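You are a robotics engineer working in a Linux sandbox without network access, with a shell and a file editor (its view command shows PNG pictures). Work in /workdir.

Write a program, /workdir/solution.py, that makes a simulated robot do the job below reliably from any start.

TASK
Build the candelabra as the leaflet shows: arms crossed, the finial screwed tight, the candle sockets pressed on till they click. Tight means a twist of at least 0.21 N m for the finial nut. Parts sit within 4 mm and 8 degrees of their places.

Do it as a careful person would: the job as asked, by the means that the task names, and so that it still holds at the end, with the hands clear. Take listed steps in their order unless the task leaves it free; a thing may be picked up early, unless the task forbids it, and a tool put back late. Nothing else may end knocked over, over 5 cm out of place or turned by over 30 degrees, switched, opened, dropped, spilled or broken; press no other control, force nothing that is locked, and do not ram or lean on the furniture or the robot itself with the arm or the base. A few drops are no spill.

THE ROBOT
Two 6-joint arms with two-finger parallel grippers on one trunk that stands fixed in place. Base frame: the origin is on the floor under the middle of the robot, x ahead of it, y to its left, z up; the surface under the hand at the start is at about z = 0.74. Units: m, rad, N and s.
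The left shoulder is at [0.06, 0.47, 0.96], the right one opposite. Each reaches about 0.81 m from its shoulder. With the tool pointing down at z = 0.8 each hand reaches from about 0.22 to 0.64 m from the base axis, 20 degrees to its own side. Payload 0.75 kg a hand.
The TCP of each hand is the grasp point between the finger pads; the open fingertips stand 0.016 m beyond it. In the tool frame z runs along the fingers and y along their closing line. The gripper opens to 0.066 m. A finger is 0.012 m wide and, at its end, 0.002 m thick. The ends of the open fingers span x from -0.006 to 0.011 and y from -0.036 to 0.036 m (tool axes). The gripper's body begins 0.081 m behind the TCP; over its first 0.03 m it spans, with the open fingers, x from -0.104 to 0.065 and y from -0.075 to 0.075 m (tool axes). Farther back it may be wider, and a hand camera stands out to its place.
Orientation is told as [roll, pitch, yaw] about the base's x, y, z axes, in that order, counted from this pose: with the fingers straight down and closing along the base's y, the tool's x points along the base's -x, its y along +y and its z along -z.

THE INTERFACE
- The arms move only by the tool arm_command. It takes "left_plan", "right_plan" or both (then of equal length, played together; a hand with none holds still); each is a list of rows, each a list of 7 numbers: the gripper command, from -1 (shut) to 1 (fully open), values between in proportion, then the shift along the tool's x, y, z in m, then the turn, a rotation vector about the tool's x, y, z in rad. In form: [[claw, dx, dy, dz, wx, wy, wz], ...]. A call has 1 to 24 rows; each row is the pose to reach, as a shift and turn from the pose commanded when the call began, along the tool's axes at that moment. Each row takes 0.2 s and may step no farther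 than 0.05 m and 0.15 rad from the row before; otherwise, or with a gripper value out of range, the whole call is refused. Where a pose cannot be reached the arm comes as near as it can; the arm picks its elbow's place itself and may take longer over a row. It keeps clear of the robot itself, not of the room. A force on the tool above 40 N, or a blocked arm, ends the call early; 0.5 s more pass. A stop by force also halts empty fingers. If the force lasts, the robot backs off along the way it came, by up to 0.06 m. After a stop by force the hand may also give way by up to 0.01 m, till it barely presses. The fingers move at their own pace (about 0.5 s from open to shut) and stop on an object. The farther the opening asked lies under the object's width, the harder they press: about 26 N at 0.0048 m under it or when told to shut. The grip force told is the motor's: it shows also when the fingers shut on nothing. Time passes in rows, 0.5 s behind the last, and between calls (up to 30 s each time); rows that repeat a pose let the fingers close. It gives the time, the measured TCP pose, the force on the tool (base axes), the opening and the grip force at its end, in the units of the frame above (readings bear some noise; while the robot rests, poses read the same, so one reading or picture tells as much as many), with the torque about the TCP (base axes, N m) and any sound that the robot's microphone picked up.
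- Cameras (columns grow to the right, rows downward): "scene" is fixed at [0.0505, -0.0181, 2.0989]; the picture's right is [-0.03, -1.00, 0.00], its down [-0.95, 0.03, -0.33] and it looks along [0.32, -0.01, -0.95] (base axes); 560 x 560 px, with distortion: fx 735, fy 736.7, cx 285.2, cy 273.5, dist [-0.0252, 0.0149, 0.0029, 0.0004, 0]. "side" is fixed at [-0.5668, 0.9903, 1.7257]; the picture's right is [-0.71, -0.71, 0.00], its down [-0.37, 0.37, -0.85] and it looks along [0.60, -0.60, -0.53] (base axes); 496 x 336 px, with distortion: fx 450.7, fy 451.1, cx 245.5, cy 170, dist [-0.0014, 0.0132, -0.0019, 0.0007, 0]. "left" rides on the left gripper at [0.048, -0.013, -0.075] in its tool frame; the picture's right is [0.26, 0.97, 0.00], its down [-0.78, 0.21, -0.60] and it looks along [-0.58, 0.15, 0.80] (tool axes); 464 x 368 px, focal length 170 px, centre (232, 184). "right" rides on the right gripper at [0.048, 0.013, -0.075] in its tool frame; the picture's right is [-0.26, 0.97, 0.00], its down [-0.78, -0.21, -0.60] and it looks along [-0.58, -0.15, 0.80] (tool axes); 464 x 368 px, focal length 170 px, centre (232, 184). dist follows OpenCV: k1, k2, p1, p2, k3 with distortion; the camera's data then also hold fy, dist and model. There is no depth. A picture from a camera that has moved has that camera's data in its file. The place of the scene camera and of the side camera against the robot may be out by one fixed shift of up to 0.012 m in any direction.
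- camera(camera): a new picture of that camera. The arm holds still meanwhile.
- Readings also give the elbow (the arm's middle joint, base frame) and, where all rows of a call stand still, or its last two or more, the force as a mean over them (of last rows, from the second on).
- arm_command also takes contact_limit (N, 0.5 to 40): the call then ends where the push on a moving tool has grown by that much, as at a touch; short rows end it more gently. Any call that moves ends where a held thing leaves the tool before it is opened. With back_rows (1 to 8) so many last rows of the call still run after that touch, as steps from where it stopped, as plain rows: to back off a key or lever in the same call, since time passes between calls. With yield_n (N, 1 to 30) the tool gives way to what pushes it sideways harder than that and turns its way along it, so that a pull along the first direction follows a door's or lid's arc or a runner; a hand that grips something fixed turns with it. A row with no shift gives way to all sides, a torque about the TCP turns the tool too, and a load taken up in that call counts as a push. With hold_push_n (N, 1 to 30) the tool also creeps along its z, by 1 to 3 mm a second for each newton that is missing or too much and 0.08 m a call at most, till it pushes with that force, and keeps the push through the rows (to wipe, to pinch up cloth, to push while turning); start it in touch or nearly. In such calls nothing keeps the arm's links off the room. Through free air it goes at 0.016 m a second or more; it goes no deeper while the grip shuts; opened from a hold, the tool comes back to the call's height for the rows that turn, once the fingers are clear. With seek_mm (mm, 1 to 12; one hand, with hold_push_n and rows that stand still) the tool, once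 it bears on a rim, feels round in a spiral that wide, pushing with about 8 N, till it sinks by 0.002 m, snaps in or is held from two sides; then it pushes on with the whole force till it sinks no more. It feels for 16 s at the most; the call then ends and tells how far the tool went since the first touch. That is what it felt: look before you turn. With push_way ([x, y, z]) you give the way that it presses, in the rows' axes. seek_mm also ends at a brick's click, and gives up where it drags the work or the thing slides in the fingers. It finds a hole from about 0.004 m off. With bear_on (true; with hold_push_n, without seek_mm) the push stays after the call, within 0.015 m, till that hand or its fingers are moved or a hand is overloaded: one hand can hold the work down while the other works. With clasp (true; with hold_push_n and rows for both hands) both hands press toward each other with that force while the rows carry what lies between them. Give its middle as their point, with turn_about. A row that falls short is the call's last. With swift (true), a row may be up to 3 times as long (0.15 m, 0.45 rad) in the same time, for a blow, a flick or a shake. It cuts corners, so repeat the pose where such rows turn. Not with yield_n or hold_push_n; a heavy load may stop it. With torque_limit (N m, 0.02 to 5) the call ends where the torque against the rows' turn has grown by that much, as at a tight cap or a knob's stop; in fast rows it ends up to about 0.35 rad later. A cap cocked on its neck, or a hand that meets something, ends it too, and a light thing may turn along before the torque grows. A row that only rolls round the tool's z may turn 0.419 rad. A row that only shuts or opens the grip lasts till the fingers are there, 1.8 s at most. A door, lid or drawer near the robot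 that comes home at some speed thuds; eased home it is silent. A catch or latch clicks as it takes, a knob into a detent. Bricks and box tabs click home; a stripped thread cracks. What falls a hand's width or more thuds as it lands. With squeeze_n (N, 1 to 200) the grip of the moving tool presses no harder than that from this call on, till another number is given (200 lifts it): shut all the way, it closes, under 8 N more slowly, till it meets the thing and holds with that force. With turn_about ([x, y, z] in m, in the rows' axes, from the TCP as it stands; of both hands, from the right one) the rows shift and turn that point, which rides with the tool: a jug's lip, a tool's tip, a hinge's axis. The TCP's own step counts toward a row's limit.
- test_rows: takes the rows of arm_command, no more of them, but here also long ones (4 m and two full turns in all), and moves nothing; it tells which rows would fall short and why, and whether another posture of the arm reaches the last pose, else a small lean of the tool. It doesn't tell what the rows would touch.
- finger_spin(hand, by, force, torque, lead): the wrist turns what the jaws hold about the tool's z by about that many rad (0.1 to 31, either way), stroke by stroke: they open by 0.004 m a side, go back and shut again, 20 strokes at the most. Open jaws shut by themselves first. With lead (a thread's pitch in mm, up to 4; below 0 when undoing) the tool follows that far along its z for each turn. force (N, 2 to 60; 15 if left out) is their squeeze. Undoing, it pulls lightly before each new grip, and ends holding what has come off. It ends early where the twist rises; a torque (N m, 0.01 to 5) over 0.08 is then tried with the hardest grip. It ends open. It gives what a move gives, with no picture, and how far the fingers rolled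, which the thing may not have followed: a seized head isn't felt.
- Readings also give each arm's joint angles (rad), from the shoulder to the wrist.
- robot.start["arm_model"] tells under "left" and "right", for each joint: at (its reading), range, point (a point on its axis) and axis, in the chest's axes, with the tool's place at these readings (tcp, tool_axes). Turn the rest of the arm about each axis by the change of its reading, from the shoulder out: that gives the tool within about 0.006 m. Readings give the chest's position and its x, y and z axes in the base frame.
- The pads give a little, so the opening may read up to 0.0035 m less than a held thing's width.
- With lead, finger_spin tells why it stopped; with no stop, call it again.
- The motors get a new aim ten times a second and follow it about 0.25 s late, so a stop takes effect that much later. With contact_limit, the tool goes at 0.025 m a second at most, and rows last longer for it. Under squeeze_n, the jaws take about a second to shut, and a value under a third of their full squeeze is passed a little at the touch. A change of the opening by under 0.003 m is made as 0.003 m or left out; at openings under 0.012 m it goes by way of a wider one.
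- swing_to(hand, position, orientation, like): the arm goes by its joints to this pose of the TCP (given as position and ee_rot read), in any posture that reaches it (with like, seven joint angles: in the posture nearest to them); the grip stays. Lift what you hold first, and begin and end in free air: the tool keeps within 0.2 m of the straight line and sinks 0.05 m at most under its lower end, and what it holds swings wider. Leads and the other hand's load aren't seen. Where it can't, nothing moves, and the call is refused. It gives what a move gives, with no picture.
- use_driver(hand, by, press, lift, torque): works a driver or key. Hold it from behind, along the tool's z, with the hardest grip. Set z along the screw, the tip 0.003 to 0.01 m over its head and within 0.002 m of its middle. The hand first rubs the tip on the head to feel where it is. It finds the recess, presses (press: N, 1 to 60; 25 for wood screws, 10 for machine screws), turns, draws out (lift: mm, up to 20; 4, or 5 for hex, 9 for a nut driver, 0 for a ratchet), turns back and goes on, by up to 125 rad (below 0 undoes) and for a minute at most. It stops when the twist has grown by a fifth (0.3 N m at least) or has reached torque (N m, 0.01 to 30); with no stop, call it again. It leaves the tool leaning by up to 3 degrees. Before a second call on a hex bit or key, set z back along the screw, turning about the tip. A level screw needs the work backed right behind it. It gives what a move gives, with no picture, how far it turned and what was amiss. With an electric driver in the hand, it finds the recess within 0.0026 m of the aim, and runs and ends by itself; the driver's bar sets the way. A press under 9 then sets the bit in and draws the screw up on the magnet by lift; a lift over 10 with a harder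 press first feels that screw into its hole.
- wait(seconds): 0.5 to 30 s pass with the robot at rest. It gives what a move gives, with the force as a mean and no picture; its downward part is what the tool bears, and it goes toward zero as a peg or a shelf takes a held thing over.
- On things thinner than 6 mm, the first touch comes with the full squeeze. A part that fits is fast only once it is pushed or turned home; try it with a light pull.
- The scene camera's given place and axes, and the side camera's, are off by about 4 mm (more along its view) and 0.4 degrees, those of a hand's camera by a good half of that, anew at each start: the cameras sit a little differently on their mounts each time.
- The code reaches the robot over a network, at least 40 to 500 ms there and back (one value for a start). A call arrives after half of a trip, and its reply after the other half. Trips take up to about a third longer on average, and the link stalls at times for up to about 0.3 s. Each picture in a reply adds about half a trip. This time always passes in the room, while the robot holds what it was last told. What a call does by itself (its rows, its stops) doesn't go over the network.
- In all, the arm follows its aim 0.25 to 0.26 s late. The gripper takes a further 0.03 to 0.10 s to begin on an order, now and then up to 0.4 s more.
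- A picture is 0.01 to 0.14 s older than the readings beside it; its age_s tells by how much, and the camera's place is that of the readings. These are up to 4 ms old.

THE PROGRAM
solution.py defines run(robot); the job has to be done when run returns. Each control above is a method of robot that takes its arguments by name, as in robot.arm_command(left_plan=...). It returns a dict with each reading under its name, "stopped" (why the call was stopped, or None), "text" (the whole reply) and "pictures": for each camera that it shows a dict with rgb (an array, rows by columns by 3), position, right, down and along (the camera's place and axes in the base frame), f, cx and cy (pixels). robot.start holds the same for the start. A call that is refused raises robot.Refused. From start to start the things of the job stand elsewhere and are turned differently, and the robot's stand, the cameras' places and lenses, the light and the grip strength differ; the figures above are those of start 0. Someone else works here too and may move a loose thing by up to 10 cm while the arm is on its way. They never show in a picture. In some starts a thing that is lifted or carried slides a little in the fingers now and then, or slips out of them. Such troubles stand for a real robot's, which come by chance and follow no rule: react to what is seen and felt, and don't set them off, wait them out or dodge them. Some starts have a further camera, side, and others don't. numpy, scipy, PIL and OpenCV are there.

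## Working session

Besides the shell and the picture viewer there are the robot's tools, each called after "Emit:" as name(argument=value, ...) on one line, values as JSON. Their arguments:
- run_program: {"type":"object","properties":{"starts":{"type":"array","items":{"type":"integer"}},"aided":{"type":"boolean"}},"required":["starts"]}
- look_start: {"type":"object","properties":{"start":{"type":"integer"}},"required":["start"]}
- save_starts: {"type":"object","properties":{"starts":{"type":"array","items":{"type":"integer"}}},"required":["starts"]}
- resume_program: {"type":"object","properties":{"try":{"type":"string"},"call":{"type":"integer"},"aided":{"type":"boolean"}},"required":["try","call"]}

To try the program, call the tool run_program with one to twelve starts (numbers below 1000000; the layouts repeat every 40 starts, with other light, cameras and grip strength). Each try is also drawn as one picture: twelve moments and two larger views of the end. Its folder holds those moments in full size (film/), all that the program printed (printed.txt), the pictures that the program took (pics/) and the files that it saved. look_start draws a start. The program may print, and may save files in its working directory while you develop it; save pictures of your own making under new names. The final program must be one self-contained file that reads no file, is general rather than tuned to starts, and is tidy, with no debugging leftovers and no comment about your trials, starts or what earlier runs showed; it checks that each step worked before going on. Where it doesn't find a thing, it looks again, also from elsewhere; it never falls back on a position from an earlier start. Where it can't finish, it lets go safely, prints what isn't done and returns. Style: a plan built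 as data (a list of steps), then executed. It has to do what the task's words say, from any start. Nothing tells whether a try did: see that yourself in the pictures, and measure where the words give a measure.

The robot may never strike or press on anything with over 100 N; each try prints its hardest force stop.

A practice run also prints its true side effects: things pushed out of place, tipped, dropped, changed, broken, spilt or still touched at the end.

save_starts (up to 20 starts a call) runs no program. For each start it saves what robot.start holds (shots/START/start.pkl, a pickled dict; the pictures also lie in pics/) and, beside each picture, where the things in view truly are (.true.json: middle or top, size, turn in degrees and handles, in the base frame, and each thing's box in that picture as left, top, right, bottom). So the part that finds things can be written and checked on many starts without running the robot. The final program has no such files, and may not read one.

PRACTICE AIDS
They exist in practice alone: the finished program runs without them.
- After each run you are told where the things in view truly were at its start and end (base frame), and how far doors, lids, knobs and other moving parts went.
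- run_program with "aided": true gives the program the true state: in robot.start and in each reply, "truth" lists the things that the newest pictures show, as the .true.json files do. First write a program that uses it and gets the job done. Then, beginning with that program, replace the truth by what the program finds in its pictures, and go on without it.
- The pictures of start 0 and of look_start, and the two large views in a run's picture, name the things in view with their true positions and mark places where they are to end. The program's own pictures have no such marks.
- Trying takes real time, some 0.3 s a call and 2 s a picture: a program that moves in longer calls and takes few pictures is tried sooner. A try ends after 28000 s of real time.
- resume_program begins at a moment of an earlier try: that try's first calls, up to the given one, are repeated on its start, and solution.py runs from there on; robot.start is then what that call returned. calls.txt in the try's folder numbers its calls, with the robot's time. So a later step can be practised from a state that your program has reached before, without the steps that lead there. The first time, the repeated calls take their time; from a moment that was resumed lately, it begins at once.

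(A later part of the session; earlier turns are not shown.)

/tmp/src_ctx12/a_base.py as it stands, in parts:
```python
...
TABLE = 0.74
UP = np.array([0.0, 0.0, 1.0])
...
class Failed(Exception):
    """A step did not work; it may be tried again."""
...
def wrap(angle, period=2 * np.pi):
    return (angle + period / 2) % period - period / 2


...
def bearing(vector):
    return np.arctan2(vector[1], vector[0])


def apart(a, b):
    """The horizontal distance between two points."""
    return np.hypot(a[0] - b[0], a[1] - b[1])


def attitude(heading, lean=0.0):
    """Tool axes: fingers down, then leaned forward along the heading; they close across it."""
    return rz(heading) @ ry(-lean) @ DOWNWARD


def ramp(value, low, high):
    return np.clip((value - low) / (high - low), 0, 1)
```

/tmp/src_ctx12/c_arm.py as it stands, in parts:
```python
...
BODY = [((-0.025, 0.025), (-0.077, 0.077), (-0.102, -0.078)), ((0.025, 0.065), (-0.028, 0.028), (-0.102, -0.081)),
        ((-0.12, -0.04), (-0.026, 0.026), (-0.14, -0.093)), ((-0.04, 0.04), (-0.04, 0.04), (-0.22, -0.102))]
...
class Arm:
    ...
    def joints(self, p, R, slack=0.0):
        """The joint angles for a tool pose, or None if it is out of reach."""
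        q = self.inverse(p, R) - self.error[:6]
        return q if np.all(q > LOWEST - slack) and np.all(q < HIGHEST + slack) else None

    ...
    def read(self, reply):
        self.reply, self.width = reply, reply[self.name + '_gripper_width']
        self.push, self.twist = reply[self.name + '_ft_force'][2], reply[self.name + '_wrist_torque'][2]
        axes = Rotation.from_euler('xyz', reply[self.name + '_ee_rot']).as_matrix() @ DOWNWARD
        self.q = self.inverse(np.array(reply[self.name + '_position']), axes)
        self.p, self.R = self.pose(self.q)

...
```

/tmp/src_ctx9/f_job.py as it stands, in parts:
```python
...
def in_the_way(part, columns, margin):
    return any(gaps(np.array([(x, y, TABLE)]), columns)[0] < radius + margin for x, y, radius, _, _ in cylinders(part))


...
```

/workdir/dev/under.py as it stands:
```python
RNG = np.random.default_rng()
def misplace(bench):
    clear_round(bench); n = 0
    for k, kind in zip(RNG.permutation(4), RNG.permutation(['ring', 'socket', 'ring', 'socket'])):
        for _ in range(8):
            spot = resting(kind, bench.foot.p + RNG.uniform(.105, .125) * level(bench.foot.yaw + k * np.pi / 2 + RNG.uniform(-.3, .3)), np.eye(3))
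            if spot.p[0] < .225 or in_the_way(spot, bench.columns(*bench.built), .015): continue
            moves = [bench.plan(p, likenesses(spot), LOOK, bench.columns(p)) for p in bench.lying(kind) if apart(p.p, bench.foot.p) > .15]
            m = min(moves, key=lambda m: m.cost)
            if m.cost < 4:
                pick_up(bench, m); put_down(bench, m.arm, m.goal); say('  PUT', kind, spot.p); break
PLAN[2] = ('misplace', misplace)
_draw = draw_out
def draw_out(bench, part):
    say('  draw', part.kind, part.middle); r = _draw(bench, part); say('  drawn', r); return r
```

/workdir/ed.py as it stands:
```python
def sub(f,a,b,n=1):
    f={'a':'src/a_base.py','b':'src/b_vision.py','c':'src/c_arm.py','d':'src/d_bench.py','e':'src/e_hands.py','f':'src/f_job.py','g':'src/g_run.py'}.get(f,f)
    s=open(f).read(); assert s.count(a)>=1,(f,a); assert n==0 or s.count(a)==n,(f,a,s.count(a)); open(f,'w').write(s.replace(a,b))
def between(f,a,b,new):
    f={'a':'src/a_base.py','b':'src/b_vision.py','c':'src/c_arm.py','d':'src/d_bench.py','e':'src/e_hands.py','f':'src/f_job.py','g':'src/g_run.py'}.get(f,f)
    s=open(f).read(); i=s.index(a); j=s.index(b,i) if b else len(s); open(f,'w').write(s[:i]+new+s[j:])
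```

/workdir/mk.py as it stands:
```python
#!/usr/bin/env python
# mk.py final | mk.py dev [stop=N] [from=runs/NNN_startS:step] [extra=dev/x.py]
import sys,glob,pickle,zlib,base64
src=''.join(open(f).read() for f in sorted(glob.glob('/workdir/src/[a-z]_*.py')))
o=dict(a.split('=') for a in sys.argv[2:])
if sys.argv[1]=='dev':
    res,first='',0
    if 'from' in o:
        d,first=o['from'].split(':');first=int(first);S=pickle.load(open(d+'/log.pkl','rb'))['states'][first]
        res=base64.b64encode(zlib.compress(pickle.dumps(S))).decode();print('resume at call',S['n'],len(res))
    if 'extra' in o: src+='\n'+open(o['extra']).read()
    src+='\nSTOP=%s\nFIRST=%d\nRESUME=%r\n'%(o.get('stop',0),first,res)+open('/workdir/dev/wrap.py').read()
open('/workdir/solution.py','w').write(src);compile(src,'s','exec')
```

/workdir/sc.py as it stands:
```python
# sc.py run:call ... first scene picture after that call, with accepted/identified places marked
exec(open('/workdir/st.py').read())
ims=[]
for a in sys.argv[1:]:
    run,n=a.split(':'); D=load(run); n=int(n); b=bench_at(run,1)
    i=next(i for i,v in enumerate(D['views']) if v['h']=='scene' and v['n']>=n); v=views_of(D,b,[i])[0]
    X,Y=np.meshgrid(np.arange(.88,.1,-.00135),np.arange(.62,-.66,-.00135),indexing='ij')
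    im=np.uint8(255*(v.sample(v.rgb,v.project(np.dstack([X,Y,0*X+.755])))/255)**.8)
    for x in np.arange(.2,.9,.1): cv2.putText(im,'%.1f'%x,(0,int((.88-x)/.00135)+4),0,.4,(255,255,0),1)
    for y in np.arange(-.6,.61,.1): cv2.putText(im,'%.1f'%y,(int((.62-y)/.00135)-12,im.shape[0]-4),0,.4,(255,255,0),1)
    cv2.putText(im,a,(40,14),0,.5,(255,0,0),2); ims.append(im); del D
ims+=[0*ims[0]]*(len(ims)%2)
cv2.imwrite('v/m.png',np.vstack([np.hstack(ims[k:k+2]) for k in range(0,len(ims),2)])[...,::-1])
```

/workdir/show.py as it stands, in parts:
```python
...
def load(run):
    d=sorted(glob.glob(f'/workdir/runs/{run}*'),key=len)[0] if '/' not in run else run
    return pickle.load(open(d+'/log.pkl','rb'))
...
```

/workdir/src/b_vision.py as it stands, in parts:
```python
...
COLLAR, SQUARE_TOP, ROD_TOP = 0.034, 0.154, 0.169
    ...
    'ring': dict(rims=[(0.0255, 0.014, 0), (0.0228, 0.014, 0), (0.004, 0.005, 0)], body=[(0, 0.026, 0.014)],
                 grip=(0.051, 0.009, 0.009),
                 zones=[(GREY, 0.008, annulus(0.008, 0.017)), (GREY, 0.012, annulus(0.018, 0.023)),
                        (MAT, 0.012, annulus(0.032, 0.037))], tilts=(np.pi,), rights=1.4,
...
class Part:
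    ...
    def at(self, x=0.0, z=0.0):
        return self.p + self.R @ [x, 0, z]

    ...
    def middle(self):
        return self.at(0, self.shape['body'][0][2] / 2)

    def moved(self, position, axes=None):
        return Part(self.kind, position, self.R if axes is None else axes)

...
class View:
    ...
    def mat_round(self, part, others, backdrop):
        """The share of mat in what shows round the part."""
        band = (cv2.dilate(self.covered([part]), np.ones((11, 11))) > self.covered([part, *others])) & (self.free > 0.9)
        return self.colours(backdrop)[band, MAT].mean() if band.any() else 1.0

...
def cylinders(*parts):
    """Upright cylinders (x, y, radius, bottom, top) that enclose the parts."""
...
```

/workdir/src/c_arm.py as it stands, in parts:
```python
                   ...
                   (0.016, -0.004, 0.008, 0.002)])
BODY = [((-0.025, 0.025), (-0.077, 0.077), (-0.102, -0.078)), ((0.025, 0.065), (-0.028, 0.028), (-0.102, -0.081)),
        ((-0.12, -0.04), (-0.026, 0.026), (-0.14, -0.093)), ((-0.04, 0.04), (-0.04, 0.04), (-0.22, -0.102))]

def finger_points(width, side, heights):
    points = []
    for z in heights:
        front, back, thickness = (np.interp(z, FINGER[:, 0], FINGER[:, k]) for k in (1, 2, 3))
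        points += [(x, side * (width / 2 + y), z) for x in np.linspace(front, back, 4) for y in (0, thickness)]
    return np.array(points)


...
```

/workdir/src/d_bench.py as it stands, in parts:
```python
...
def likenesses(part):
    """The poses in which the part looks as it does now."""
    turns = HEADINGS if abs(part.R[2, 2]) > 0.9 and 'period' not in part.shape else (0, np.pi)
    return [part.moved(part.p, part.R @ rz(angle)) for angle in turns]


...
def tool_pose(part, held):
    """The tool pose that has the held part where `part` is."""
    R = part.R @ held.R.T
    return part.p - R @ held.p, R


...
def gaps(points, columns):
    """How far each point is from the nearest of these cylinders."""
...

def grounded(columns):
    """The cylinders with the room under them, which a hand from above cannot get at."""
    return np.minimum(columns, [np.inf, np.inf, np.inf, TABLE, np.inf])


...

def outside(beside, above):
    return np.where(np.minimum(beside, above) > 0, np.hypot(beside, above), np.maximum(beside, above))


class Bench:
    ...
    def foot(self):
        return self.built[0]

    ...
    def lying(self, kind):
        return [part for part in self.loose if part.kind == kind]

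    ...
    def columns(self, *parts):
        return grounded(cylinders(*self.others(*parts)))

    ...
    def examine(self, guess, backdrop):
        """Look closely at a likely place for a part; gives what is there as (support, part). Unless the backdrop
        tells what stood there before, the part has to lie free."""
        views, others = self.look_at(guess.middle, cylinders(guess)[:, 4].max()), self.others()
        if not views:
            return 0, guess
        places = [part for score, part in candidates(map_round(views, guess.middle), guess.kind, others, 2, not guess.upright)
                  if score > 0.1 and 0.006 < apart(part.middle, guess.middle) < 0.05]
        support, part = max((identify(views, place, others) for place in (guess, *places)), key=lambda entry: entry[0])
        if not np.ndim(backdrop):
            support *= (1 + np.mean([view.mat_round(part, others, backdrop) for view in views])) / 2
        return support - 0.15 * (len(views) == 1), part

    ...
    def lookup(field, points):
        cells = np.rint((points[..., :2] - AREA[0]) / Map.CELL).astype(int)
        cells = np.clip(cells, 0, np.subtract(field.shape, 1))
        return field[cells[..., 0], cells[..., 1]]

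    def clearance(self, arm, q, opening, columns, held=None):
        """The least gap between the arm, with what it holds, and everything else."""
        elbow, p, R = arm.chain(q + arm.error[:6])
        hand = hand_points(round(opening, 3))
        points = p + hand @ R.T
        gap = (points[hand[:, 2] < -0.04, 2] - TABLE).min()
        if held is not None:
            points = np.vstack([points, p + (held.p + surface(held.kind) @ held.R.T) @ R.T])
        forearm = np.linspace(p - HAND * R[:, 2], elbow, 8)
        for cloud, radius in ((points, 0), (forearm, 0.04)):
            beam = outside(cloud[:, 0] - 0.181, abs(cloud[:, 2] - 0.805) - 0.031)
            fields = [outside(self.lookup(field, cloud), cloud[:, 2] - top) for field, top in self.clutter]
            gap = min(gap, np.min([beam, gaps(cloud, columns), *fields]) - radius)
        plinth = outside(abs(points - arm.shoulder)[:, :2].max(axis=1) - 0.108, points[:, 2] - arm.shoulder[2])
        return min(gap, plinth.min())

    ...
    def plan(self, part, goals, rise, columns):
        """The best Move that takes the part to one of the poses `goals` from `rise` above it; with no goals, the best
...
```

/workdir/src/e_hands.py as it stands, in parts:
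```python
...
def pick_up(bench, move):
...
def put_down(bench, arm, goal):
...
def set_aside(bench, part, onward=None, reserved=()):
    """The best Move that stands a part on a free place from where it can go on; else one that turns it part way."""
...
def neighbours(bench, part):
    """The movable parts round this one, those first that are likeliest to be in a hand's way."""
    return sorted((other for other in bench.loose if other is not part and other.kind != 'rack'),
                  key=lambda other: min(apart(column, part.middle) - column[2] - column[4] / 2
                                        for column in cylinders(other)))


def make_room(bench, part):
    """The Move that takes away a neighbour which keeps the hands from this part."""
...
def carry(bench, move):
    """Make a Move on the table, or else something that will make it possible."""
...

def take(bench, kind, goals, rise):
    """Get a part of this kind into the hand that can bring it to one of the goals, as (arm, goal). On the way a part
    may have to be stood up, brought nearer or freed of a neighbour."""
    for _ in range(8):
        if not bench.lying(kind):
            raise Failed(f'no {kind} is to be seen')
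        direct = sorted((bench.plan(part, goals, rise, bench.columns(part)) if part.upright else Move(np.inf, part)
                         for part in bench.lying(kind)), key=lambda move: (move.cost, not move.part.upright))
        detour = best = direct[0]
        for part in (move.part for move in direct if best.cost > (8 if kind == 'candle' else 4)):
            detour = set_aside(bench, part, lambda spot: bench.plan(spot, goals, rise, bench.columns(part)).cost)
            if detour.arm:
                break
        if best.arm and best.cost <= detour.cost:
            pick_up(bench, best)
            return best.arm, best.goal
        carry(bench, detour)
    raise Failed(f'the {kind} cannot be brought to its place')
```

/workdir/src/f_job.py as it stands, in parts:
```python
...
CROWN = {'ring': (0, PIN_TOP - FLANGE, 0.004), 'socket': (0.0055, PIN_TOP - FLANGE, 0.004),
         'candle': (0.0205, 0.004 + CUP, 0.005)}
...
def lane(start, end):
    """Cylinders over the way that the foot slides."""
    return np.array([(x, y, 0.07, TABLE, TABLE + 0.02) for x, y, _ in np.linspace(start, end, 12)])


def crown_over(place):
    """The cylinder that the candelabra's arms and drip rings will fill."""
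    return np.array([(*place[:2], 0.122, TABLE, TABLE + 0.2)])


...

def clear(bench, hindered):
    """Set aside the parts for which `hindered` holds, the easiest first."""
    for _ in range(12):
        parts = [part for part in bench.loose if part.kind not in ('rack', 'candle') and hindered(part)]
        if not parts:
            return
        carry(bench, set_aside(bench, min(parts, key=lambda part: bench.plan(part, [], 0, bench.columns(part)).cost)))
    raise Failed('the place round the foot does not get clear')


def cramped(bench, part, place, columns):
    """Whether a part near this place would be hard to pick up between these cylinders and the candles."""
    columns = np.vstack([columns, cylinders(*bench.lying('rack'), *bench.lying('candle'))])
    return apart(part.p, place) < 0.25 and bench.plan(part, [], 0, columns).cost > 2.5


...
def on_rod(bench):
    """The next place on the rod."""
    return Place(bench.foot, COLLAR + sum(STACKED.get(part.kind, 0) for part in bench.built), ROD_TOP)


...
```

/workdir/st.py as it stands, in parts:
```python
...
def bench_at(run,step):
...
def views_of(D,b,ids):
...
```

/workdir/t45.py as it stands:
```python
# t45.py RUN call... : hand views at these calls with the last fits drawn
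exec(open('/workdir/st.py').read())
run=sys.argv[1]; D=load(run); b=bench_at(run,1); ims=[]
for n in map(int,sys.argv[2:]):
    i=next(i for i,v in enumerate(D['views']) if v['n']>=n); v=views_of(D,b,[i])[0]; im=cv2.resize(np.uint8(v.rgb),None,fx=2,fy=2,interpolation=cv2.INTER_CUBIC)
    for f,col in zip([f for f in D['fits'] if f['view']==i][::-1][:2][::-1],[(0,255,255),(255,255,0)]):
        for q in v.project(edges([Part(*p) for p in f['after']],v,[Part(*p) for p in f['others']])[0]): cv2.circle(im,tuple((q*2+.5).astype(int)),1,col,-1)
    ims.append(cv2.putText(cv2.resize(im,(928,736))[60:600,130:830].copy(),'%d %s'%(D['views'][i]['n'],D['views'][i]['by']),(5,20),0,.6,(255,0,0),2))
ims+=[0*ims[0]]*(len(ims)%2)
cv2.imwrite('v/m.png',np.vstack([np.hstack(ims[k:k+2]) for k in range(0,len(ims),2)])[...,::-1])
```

```bash
cd /workdir && python3 show.py 068_start145 fits100 165 166 178 179 && cp v/m.png v/m2.png && grep "scan" runs/068_start208/printed_full.txt | cut -c1-900 | head -3; python3 sc.py 068_start208:40 068_start143:55
```

```text
[272 888s]   scan [('foot', 284, 49, 0.7), ('rack', 441, -144, 0.74), ('arm', 343, 321, 0.9), ('arm', 455, 234, 0.88), ('purp', 337, 397, 0.91), ('purp', 498, 490, 0.83), ('pink', 199, 194, 0.68), ('fini', 511, 350, 0.85, 'lying'), ('spac', 475, 401, 0.94), ('ring', 425, 29, 0.73), ('sock', 520, -100, 0.78), ('ring', 336, -130, 0.72), ('sock', 393, -305, 0.67), ('ring', 579, -173, 0.72), ('sock', 475, -325, 0.57), ('ring', 330, -227, 0.7), ('cand', 450, -222, 0.0), ('cand', 444, -170, 0.0), ('cand', 438, -118, 0.0), ('cand', 432, -67, 0.0), ('sock', 195, -307, 0.0)]
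[500 1237s]   scan [('foot', 307, 30, 0.7), ('rack', 441, -144, 0.74), ('sock', 520, -100, 0.78), ('ring', 336, -130, 0.72), ('sock', 393, -305, 0.67), ('ring', 579, -173, 0.72), ('sock', 475, -325, 0.57), ('ring', 330, -227, 0.7), ('cand', 450, -222, 0.0), ('cand', 444, -170, 0.0), ('cand', 438, -118, 0.0), ('cand', 432, -67, 0.0), ('sock', 195, -307, 0.0), ('ring', 435, 160, 0.0), ('fini', 500, 333, 0.0, 'lying')]
```

View /workdir/v/m2.png

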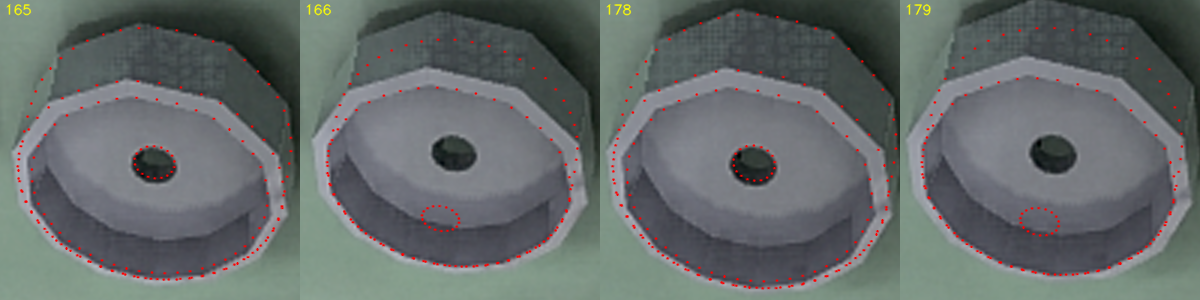

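View /workdir/v/m.png

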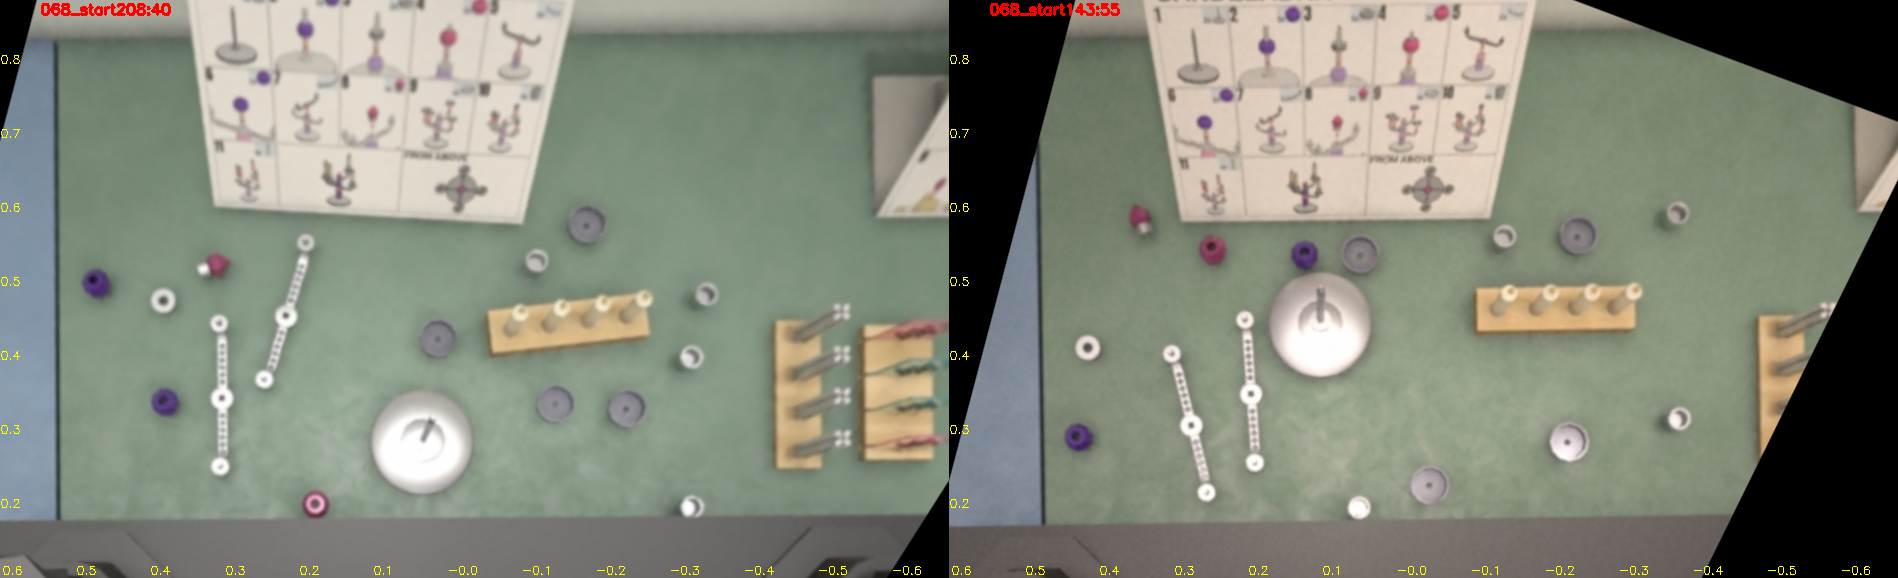

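```bash
cd /workdir && cat > t54.py <<'E'
exec(open('/workdir/st.py').read())
for run in sys.argv[1:]:
    D=load(run); b=bench_at(run,1); n1=D['states'][1]['n']
    for k,f in enumerate(D['fits']):
        if f['by']=='identify' and 'views' in f and D['views'][f['view']]['n']<n1 and f['support']>.4:
            vs=views_of(D,b,f['views']); p=Part(*f['after'][0]); o=[Part(*x) for x in f['others']]
            print(run,k,p.kind,p.middle.round(3),len(vs),'sup %.2f'%f['support'],'mat',np.round([v.mat_round(p,o,0) for v in vs],2),'tilt %.0f'%np.degrees(np.arccos(p.R[2,2])))
E
python3 t54.py 068_start208 068_start143 066_start208 067_start208 | cut -c1-170; grep -l "identify" runs/068_*/printed_full.txt
```

```text
068_start208 0 socket [ 0.195 -0.306  0.757] 3 sup 0.63 mat [0.69 0.07 0.75] tilt 0
068_start208 1 socket [ 0.44  -0.503  0.794] 2 sup 0.42 mat [0.3  0.39] tilt 29
068_start208 2 socket [ 0.341 -0.507  0.754] 1 sup 0.70 mat [0.04] tilt 80
068_start208 4 socket [ 0.389 -0.499  0.754] 1 sup 0.63 mat [0.29] tilt 80
068_start208 5 socket [ 0.419 -0.472  0.754] 1 sup 0.51 mat [0.26] tilt 80
068_start208 6 socket [ 0.395 -0.473  0.754] 1 sup 0.53 mat [0.21] tilt 80
068_start208 7 socket [ 0.437 -0.493  0.812] 2 sup 0.46 mat [0.09 0.3 ] tilt 88
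068_start208 8 socket [ 0.403 -0.447  0.791] 2 sup 0.50 mat [0.27 0.38] tilt 91
068_start208 9 socket [ 0.195 -0.307  0.757] 3 sup 0.66 mat [0.69 0.28 0.81] tilt 0
068_start208 10 socket [ 0.748 -0.558  0.754] 1 sup 0.43 mat [0.76] tilt 80
068_start208 11 socket [ 0.196 -0.305  0.756] 3 sup 0.65 mat [0.68 0.08 0.74] tilt 4
068_start208 12 socket [ 0.196 -0.307  0.757] 3 sup 0.57 mat [0.58 0.24 0.77] tilt 0
068_start208 15 socket [ 0.628 -0.575  0.78 ] 2 sup 0.42 mat [0.   0.31] tilt 104
068_start208 20 socket [ 0.3   -0.474  0.795] 2 sup 0.48 mat [0.26 0.27] tilt 142
068_start208 21 socket [ 0.264 -0.472  0.76 ] 2 sup 0.52 mat [0.4  0.52] tilt 87
068_start143 0 socket [0.194 0.068 0.757] 3 sup 0.74 mat [0.78 0.46 0.73] tilt 0
runs/068_start140/printed_full.txt
runs/068_start141/printed_full.txt
runs/068_start142/printed_full.txt
runs/068_start143/printed_full.txt
runs/068_start145/printed_full.txt
runs/068_start147/printed_full.txt
runs/068_start208/printed_full.txtTraceback (most recent call last):
  File "/workdir/t54.py", line 3, in <module>
    D=load(run); b=bench_at(run,1); n1=D['states'][1]['n']
                   ~~~~~~~~^^^^^^^
  File "<string>", line 4, in bench_at
KeyError: 1
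```

```bash
cd /workdir && python3 - <<'E'
from ed import *
sub('d',"support *= (1 + np.mean([view.mat_round(part, others, backdrop) for view in views])) / 2","support *= ramp(max(view.mat_round(part, others, backdrop) for view in views), -0.1, 0.75)")
sub('b',"                 grip=(0.051, 0.009, 0.009),\n","                 grip=(0.051, 0.009, 0.009), rough=0.0005,\n")
E
./mk.py dev >/dev/null; python3 show.py 068_start143 calls 64 96 | cut -c1-190; python3 t45.py 068_start143 69 82
```

```text
65 r follow [ 0.0424 -0.7344  1.0553] hd -89.2 lag [ 7 17  5  0 -9 -2] F [0.2, -3.4, 0.8] M [-0.06, -0.02, 0.02] w 0.066 0.1
68 l follow [0.5374 0.1353 0.8164] hd -180.5 lag [-2  0 14 -1 -5  2] F [0.3, -0.7, 1.8] M [0.01, 0.05, 0.02] w 0.0529 0.1
70 l follow [0.5375 0.134  0.8146] hd -181.4 lag [  2 -14  25 -11  -6  28] F [-2.1, 2.2, 12.0] M [-0.45, 0.82, -0.36] w 0.0529 0.0
71 l follow [0.5396 0.1338 0.8184] hd -179.9 lag [ 0 33  5  2  4 -3] F [-1.8, 0.6, -1.1] M [-0.04, -0.02, 0.03] w 0.0529 0.0
72 l grip [0.5397 0.1338 0.8184] hd -179.9 lag [ 0 33  4  2  5 -3] F [-0.5, 1.6, -1.0] M [-0.06, -0.04, 0.03] w 0.0 22.7
74 l grip [0.5398 0.1335 0.8186] hd -180.0 lag [ 0 32  6  0  1 -1] F [2.9, -2.4, 0.1] M [0.02, 0.06, 0.0] w 0.011 0.0
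77 l follow [0.0309 0.7176 1.056 ] hd -264.7 lag [-3 12  3  0  0  1] F [0.3, 2.9, 0.5] M [0.05, 0.03, -0.01] w 0.011 0.1
81 l follow [0.5316 0.1372 0.8112] hd -140.4 lag [-3  4  5 -2  4  0] F [0.2, -1.0, 0.3] M [0.03, 0.1, 0.01] w 0.0529 0.0
83 l follow [0.5318 0.139  0.7991] hd -140.0 lag [-1  5  8 -5 -1  4] F [0.2, 0.1, 1.6] M [0.03, 0.07, 0.0] w 0.0529 0.2
84 l follow [0.5353 0.1384 0.7926] hd -140.0 lag [-4 10  8  2  6 -5] F [-4.5, 3.4, 1.2] M [-0.01, 0.06, -0.01] w 0.0529 0.0
85 l follow [0.5337 0.1397 0.7813] hd -140.1 lag [-3  0 15  4 -9 -2] F [0.7, -0.5, 1.0] M [0.07, 0.04, -0.04] w 0.0529 0.0
86 l follow [0.5372 0.1388 0.7737] hd -140.0 lag [-2  8 14  2 -2  0] F [0.5, -0.5, 1.3] M [0.05, 0.04, 0.0] w 0.0529 0.1
87 l settle [0.5348 0.1405 0.771 ] hd -140.0 lag [-2 34  2  2 -4  0] F [5.1, -3.1, -1.8] M [-0.06, -0.08, -0.01] w 0.0529 0.1
88 l settle [0.5334 0.1412 0.771 ] hd -139.9 lag [ 4 36  7  1 -1  0] F [2.9, -1.9, -0.9] M [-0.04, -0.09, -0.03] w 0.0529 0.1
89 l settle [0.5367 0.1386 0.7763] hd -140.1 lag [ 4 38  8 -3  3 -1] F [0.2, 0.7, -0.9] M [-0.08, -0.03, 0.02] w 0.0529 0.0
90 l follow [0.5344 0.14   0.7592] hd -140.3 lag [ 2 10  0 -1  4  2] F [0.0, -0.5, 1.8] M [0.03, 0.06, -0.02] w 0.0529 0.0
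91 l settle [0.5342 0.1411 0.7592] hd -140.0 lag [-3 31  7  0  1 -2] F [-0.8, 0.1, -0.9] M [0.0, -0.01, 0.01] w 0.0529 0.0
92 l settle [0.5369 0.1401 0.7611] hd -140.1 lag [-3 32 21  3 -5 -2] F [1.1, -0.9, -1.7] M [0.02, 0.04, 0.01] w 0.0529 0.0
93 l settle [0.5361 0.1394 0.7629] hd -140.0 lag [-3 32 14  4 -2  0] F [-0.6, 0.4, -1.8] M [-0.02, -0.06, 0.0] w 0.0529 0.1
94 l grip [0.5365 0.1387 0.7635] hd -139.9 lag [-2 32 13  1 -3 -1] F [0.9, -1.1, 0.5] M [0.01, 0.05, 0.01] w 0.0366 33.1
95 l follow [0.536  0.1398 0.8065] hd -140.0 lag [-1 42 18 -3 -5  0] F [1.2, -0.6, -2.2] M [-0.06, -0.01, -0.03] w 0.0366 32.6
```

View /workdir/v/m.png

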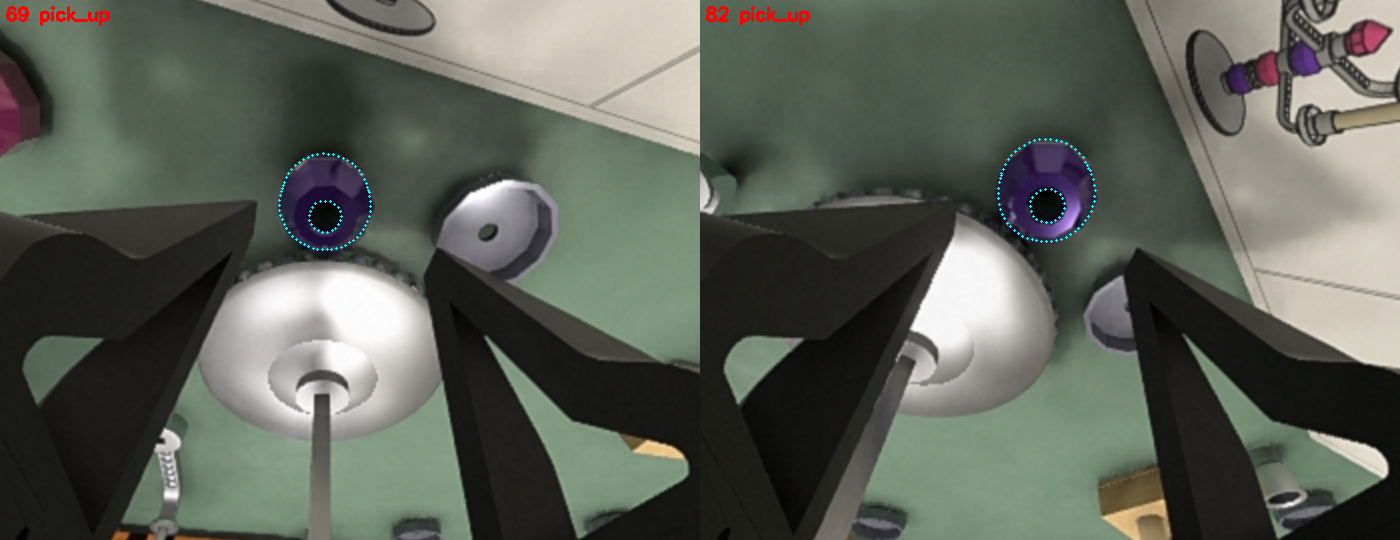

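```bash
cd /workdir && python3 - <<'E'
from ed import *
sub('d','''def grounded(columns):''','''def pierced(p, R, columns):
    """How far the gripper's body is from the axes of the thin cylinders, which may pass between its points."""
    x, y, _, bottom, top = columns[(columns[:, 2] < 0.012) & (columns[:, 4] > p[2])].T[:, :, None]
    poles = np.stack(np.broadcast_arrays(x, y, np.maximum(top - np.arange(0, 0.14, 0.02), bottom)), axis=-1)
    local = ((poles.reshape(-1, 3) - p) @ R)[:, None]
    return np.maximum(BODY[..., 0] - local, local - BODY[..., 1]).max(axis=2).min(initial=0.07)


def grounded(columns):''')
sub('d',"        return min(gap, plinth.min())","        return min(gap, plinth.min(), pierced(p, R, columns))")
between('c','BODY = [','\n\n\ndef finger_points','''BODY = np.array([((-0.025, 0.025), (-0.077, 0.077), (-0.102, -0.078)), ((0.025, 0.065), (-0.028, 0.028), (-0.102, -0.081)),
                 ((-0.12, -0.04), (-0.026, 0.026), (-0.14, -0.093)), ((-0.04, 0.04), (-0.04, 0.04), (-0.22, -0.102))])''')
E
./mk.py dev >/dev/null; cat > t55.py <<'E'
exec(open('/workdir/st.py').read())
import time
b=bench_at('068_start143',1); p=min(b.lying('purple bead'),key=lambda p:apart(p.p,(.536,.14)))
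a=b.arms[0]; q=a.joints(np.array([.536,.14,.762]),attitude(np.pi)); t=time.time()
for _ in range(100): g=b.clearance(a,q,.053,b.columns(p))
print(g,(time.time()-t)/100)
m=b.plan(p,[],0,b.columns(p)); print(m.cost,np.degrees(bearing(tool_pose(p.moved(p.p,m.axes),m.held)[1][:,1])-np.pi/2))
# effect on all logged picks and puts
import collections
for run in ['068_start%d'%k for k in (140,141,142,144,145,146,147,202)]:
    D=load(run); out=[]
    for step,kind in ((3,'purple bead'),(4,'spacer'),(5,'pink bead'),(7,'purple bead')):
        b=bench_at(run,step); rel=b.foot.at(0,max(on_rod(b).rest,ROD_TOP-.08)); goals=likenesses(Part(kind,rel+.01*UP))
        f=lambda: min(b.plan(p,goals,ROD_TOP+TABLE+.03-rel[2],b.columns(p)).cost for p in b.lying(kind))
        new=f(); keep=pierced; pierced=lambda *a:1; old=f(); pierced=keep; out.append((round(old,2),round(new,2)))
    print(run,np.array(out).tolist())
E
python3 t55.py
```

```text
-0.005361714916042985 0.0010696792602539063Traceback (most recent call last):
  File "/workdir/t55.py", line 7, in <module>
    m=b.plan(p,[],0,b.columns(p)); print(m.cost,np.degrees(bearing(tool_pose(p.moved(p.p,m.axes),m.held)[1][:,1])-np.pi/2))
                                                                   ~~~~~~~~~^^^^^^^^^^^^^^^^^^^^^^^^^^^^
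  File "<string>", line 1036, in tool_pose
AttributeError: 'NoneType' object has no attribute 'R'
```

```bash
cd /workdir && python3 - <<'E'
s=open('t55.py').read()
s=s.replace("m=b.plan(p,[],0,b.columns(p)); print(m.cost,np.degrees(bearing(tool_pose(p.moved(p.p,m.axes),m.held)[1][:,1])-np.pi/2))","""for h in np.radians(np.arange(-180,180,10)):
    R=attitude(h); P=np.array([*p.p[:2],.762]); q=a.joints(P,R)
    if q is not None:
        new=b.clearance(a,q,.053,b.columns(p)); keep=pierced; pierced=lambda *a:1; old=b.clearance(a,q,.053,b.columns(p)); pierced=keep
        if old>-.005: print(round(np.degrees(h)),round(old,4),round(new,4))""")
open('t55.py','w').write(s)
E
python3 t55.py
```

```text
-0.005361714916042985 0.0009496831893920899
-180 0.0031 -0.005
-170 0.0009 -0.014
-160 0.001 -0.0138
-150 0.0 0.0
-140 0.002 0.002
-130 0.0 0.0
-120 -0.0 -0.0
-110 -0.0 -0.0
-100 -0.0015 -0.0015
-90 -0.0027 -0.0027
-80 -0.0026 -0.0026
-70 -0.0032 -0.0032
-60 -0.0036 -0.0036
-50 -0.0028 -0.0028
-40 -0.0007 -0.0007
-30 -0.0 -0.0
-20 0.0 0.0
-10 0.0 0.0
0 0.0 0.0
10 0.0 0.0
20 0.0 0.0
30 0.0 0.0
40 0.0 0.0
50 0.0 0.0
60 -0.0 -0.0
70 -0.0018 -0.0018
80 -0.0033 -0.0033
90 -0.0036 -0.0036
100 -0.0026 -0.0026
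110 -0.0028 -0.0028
120 -0.0023 -0.0023
130 -0.0005 -0.0005
160 0.002 0.002
170 0.0 0.0
068_start140 [[0.02, 0.02], [0.22, 0.22], [0.32, 0.32], [0.1, 0.1]]
068_start141 [[0.02, 0.02], [0.3, 0.3], [0.05, 0.05], [2.8, 2.8]]
068_start142 [[0.02, 0.02], [0.75, 0.75], [0.04, 0.04], [0.02, 0.02]]
068_start144 [[0.08, 0.08], [0.19, 0.19], [0.02, 0.02], [0.51, 0.51]]
068_start145 [[0.03, 0.03], [0.22, 0.22], [0.02, 0.02], [0.23, 0.23]]
068_start146 [[0.05, 0.05], [0.23, 0.23], [0.05, 0.05], [0.49, 0.49]]
068_start147 [[0.12, 0.12], [0.19, 0.19], [0.05, 0.05], [0.85, 0.85]]
068_start202 [[0.02, 0.02], [0.36, 0.36], [0.06, 0.06], [2.35, 2.35]]
```

```bash
cd /workdir && grep -n "in_the_way\|carry(" src/*.py dev/*.py | cut -c1-170
```

```text
src/d_bench.py:134:def in_the_way(part, columns, margin):
src/e_hands.py:238:def carry(bench, move):
src/e_hands.py:245:    close = [other for other in neighbours(bench, move.part)[:2] if in_the_way(other, cylinders(move.part), 0.04)]
src/e_hands.py:266:        carry(bench, detour)
src/f_job.py:44:            total += weight * (in_the_way(part, lane(bench.foot.p, place), 0.012) or
src/f_job.py:45:                               part.kind in CROWN and in_the_way(part, crown_over(place), 0.013))
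src/f_job.py:58:        carry(bench, set_aside(bench, min(parts, key=lambda part: bench.plan(part, [], 0, bench.columns(part)).cost)))
src/f_job.py:73:    clear(bench, lambda part: in_the_way(part, bench.reserved[1:], 0.01) or cramped(bench, part, station, foot))
dev/under.py:7:            if spot.p[0] < .225 or in_the_way(spot, bench.columns(*bench.built), .015): continue
```

```bash
cd /workdir && python3 - <<'E'
from ed import *
between('d','def in_the_way(part, columns, margin):','def outside(','''def room_for(part, columns):
    """The least gap on the table between a part and these cylinders."""
    return min(gaps(np.array([(x, y, TABLE)]), columns)[0] - radius for x, y, radius, _, _ in cylinders(part))


''')
between('e','def carry(bench, move):','def take(','''def carry(bench, move):
    """Make a Move on the table, or else something that will make it possible; tells whether there was a way."""
    way = move if move.arm else make_room(bench, move.part)
    if way.arm:
        pick_up(bench, way)
        put_down(bench, way.arm, way.goal)
        return True
    close = [other for other in neighbours(bench, move.part)[:2] if room_for(other, cylinders(move.part)) < 0.04]
    return any(pull(bench, part) for part in (move.part, *close) for pull in (pull_clear, draw_out))


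''')
sub('e','''        carry(bench, detour)
''','''        if not carry(bench, detour):
            break
''')
sub('f','''def crown_over(place):''','''def swept(part, start, end):
    """Whether the foot would come too near a part as it slides from start to end."""
    return room_for(part, lane(start, end)) < min(0.011, room_for(part, lane(start, start)) - 0.001)


def crown_over(place):''')
sub('f','''            total += weight * (in_the_way(part, lane(bench.foot.p, place), 0.012) or
                               part.kind in CROWN and in_the_way(part, crown_over(place), 0.013))''','''            total += weight * (swept(part, bench.foot.p, place) or
                               part.kind in CROWN and room_for(part, crown_over(place)) < 0.013)''')
between('f','def clear(bench, hindered):','def cramped(','''def clear(bench, hindered):
    """Set aside the parts for which `hindered` holds, the easiest first, as far as there is a way to."""
    stay = bench.lying('rack') + bench.lying('candle')
    for _ in range(14):
        parts = [part for part in bench.loose if part not in stay and hindered(part)]
        if not parts:
            return
        part = min(parts, key=lambda part: bench.plan(part, [], 0, bench.columns(part)).cost)
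        if not carry(bench, set_aside(bench, part)):
            stay.append(part)
    raise Failed('the place round the foot does not get clear')


''')
sub('f',"in_the_way(part, bench.reserved[1:], 0.01) or cramped","swept(part, bench.foot.p, station) or cramped")
sub('dev/under.py',"if spot.p[0] < .225 or in_the_way(spot, bench.columns(*bench.built), .015): continue","if spot.p[0] < .225 or room_for(spot, bench.columns(*bench.built)) < .015 or bench.lookup(bench.ground, spot.p) < .03 or abs(wrap(bearing(spot.p - bench.foot.p))) < .6: continue")
E
sed -n '/^def clear(/,/^def rod_pose/p' src/f_job.py; ./mk.py dev
```

```text
def clear(bench, hindered):
    """Set aside the parts for which `hindered` holds, the easiest first, as far as there is a way to."""
    stay = bench.lying('rack') + bench.lying('candle')
    for _ in range(14):
        parts = [part for part in bench.loose if part not in stay and hindered(part)]
        if not parts:
            return
        part = min(parts, key=lambda part: bench.plan(part, [], 0, bench.columns(part)).cost)
        if not carry(bench, set_aside(bench, part)):
            stay.append(part)
    raise Failed('the place round the foot does not get clear')


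def cramped(bench, part, place, columns):
    """Whether a part near this place would be hard to pick up between these cylinders and the candles."""
    columns = np.vstack([columns, cylinders(*bench.lying('rack'), *bench.lying('candle'))])
    return apart(part.p, place) < 0.25 and bench.plan(part, [], 0, columns).cost > 2.5


def clear_lane(bench):
    """Choose the foot's station, and move away whatever lies in its way there."""
    station = choose_station(bench)
    bench.reserved = np.vstack([crown_over(station), lane(bench.foot.p, station)])
    foot = cylinders(*(part.moved(station) for part in bench.built))
    clear(bench, lambda part: swept(part, bench.foot.p, station) or cramped(bench, part, station, foot))
    return station


def clear_round(bench):
    """Move away the parts that could not be picked up from under the candelabra's arms."""
    bench.reserved = crown_over(bench.foot.p)
    bars = [Part('arm', bench.foot.at(0, 0.105), rz(bench.foot.yaw + angle)) for angle in (0, np.pi / 2)]
    bare, crossed = cylinders(*bench.built), grounded(cylinders(*bench.built, *bars))
    before = {'spacer': bare, 'pink bead': bare, 'purple bead': crossed, 'arm': crossed}
    clear(bench, lambda part: cramped(bench, part, bench.foot.p, before.get(part.kind, bench.reserved)))


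def rod_pose(foot, held, heading):
```

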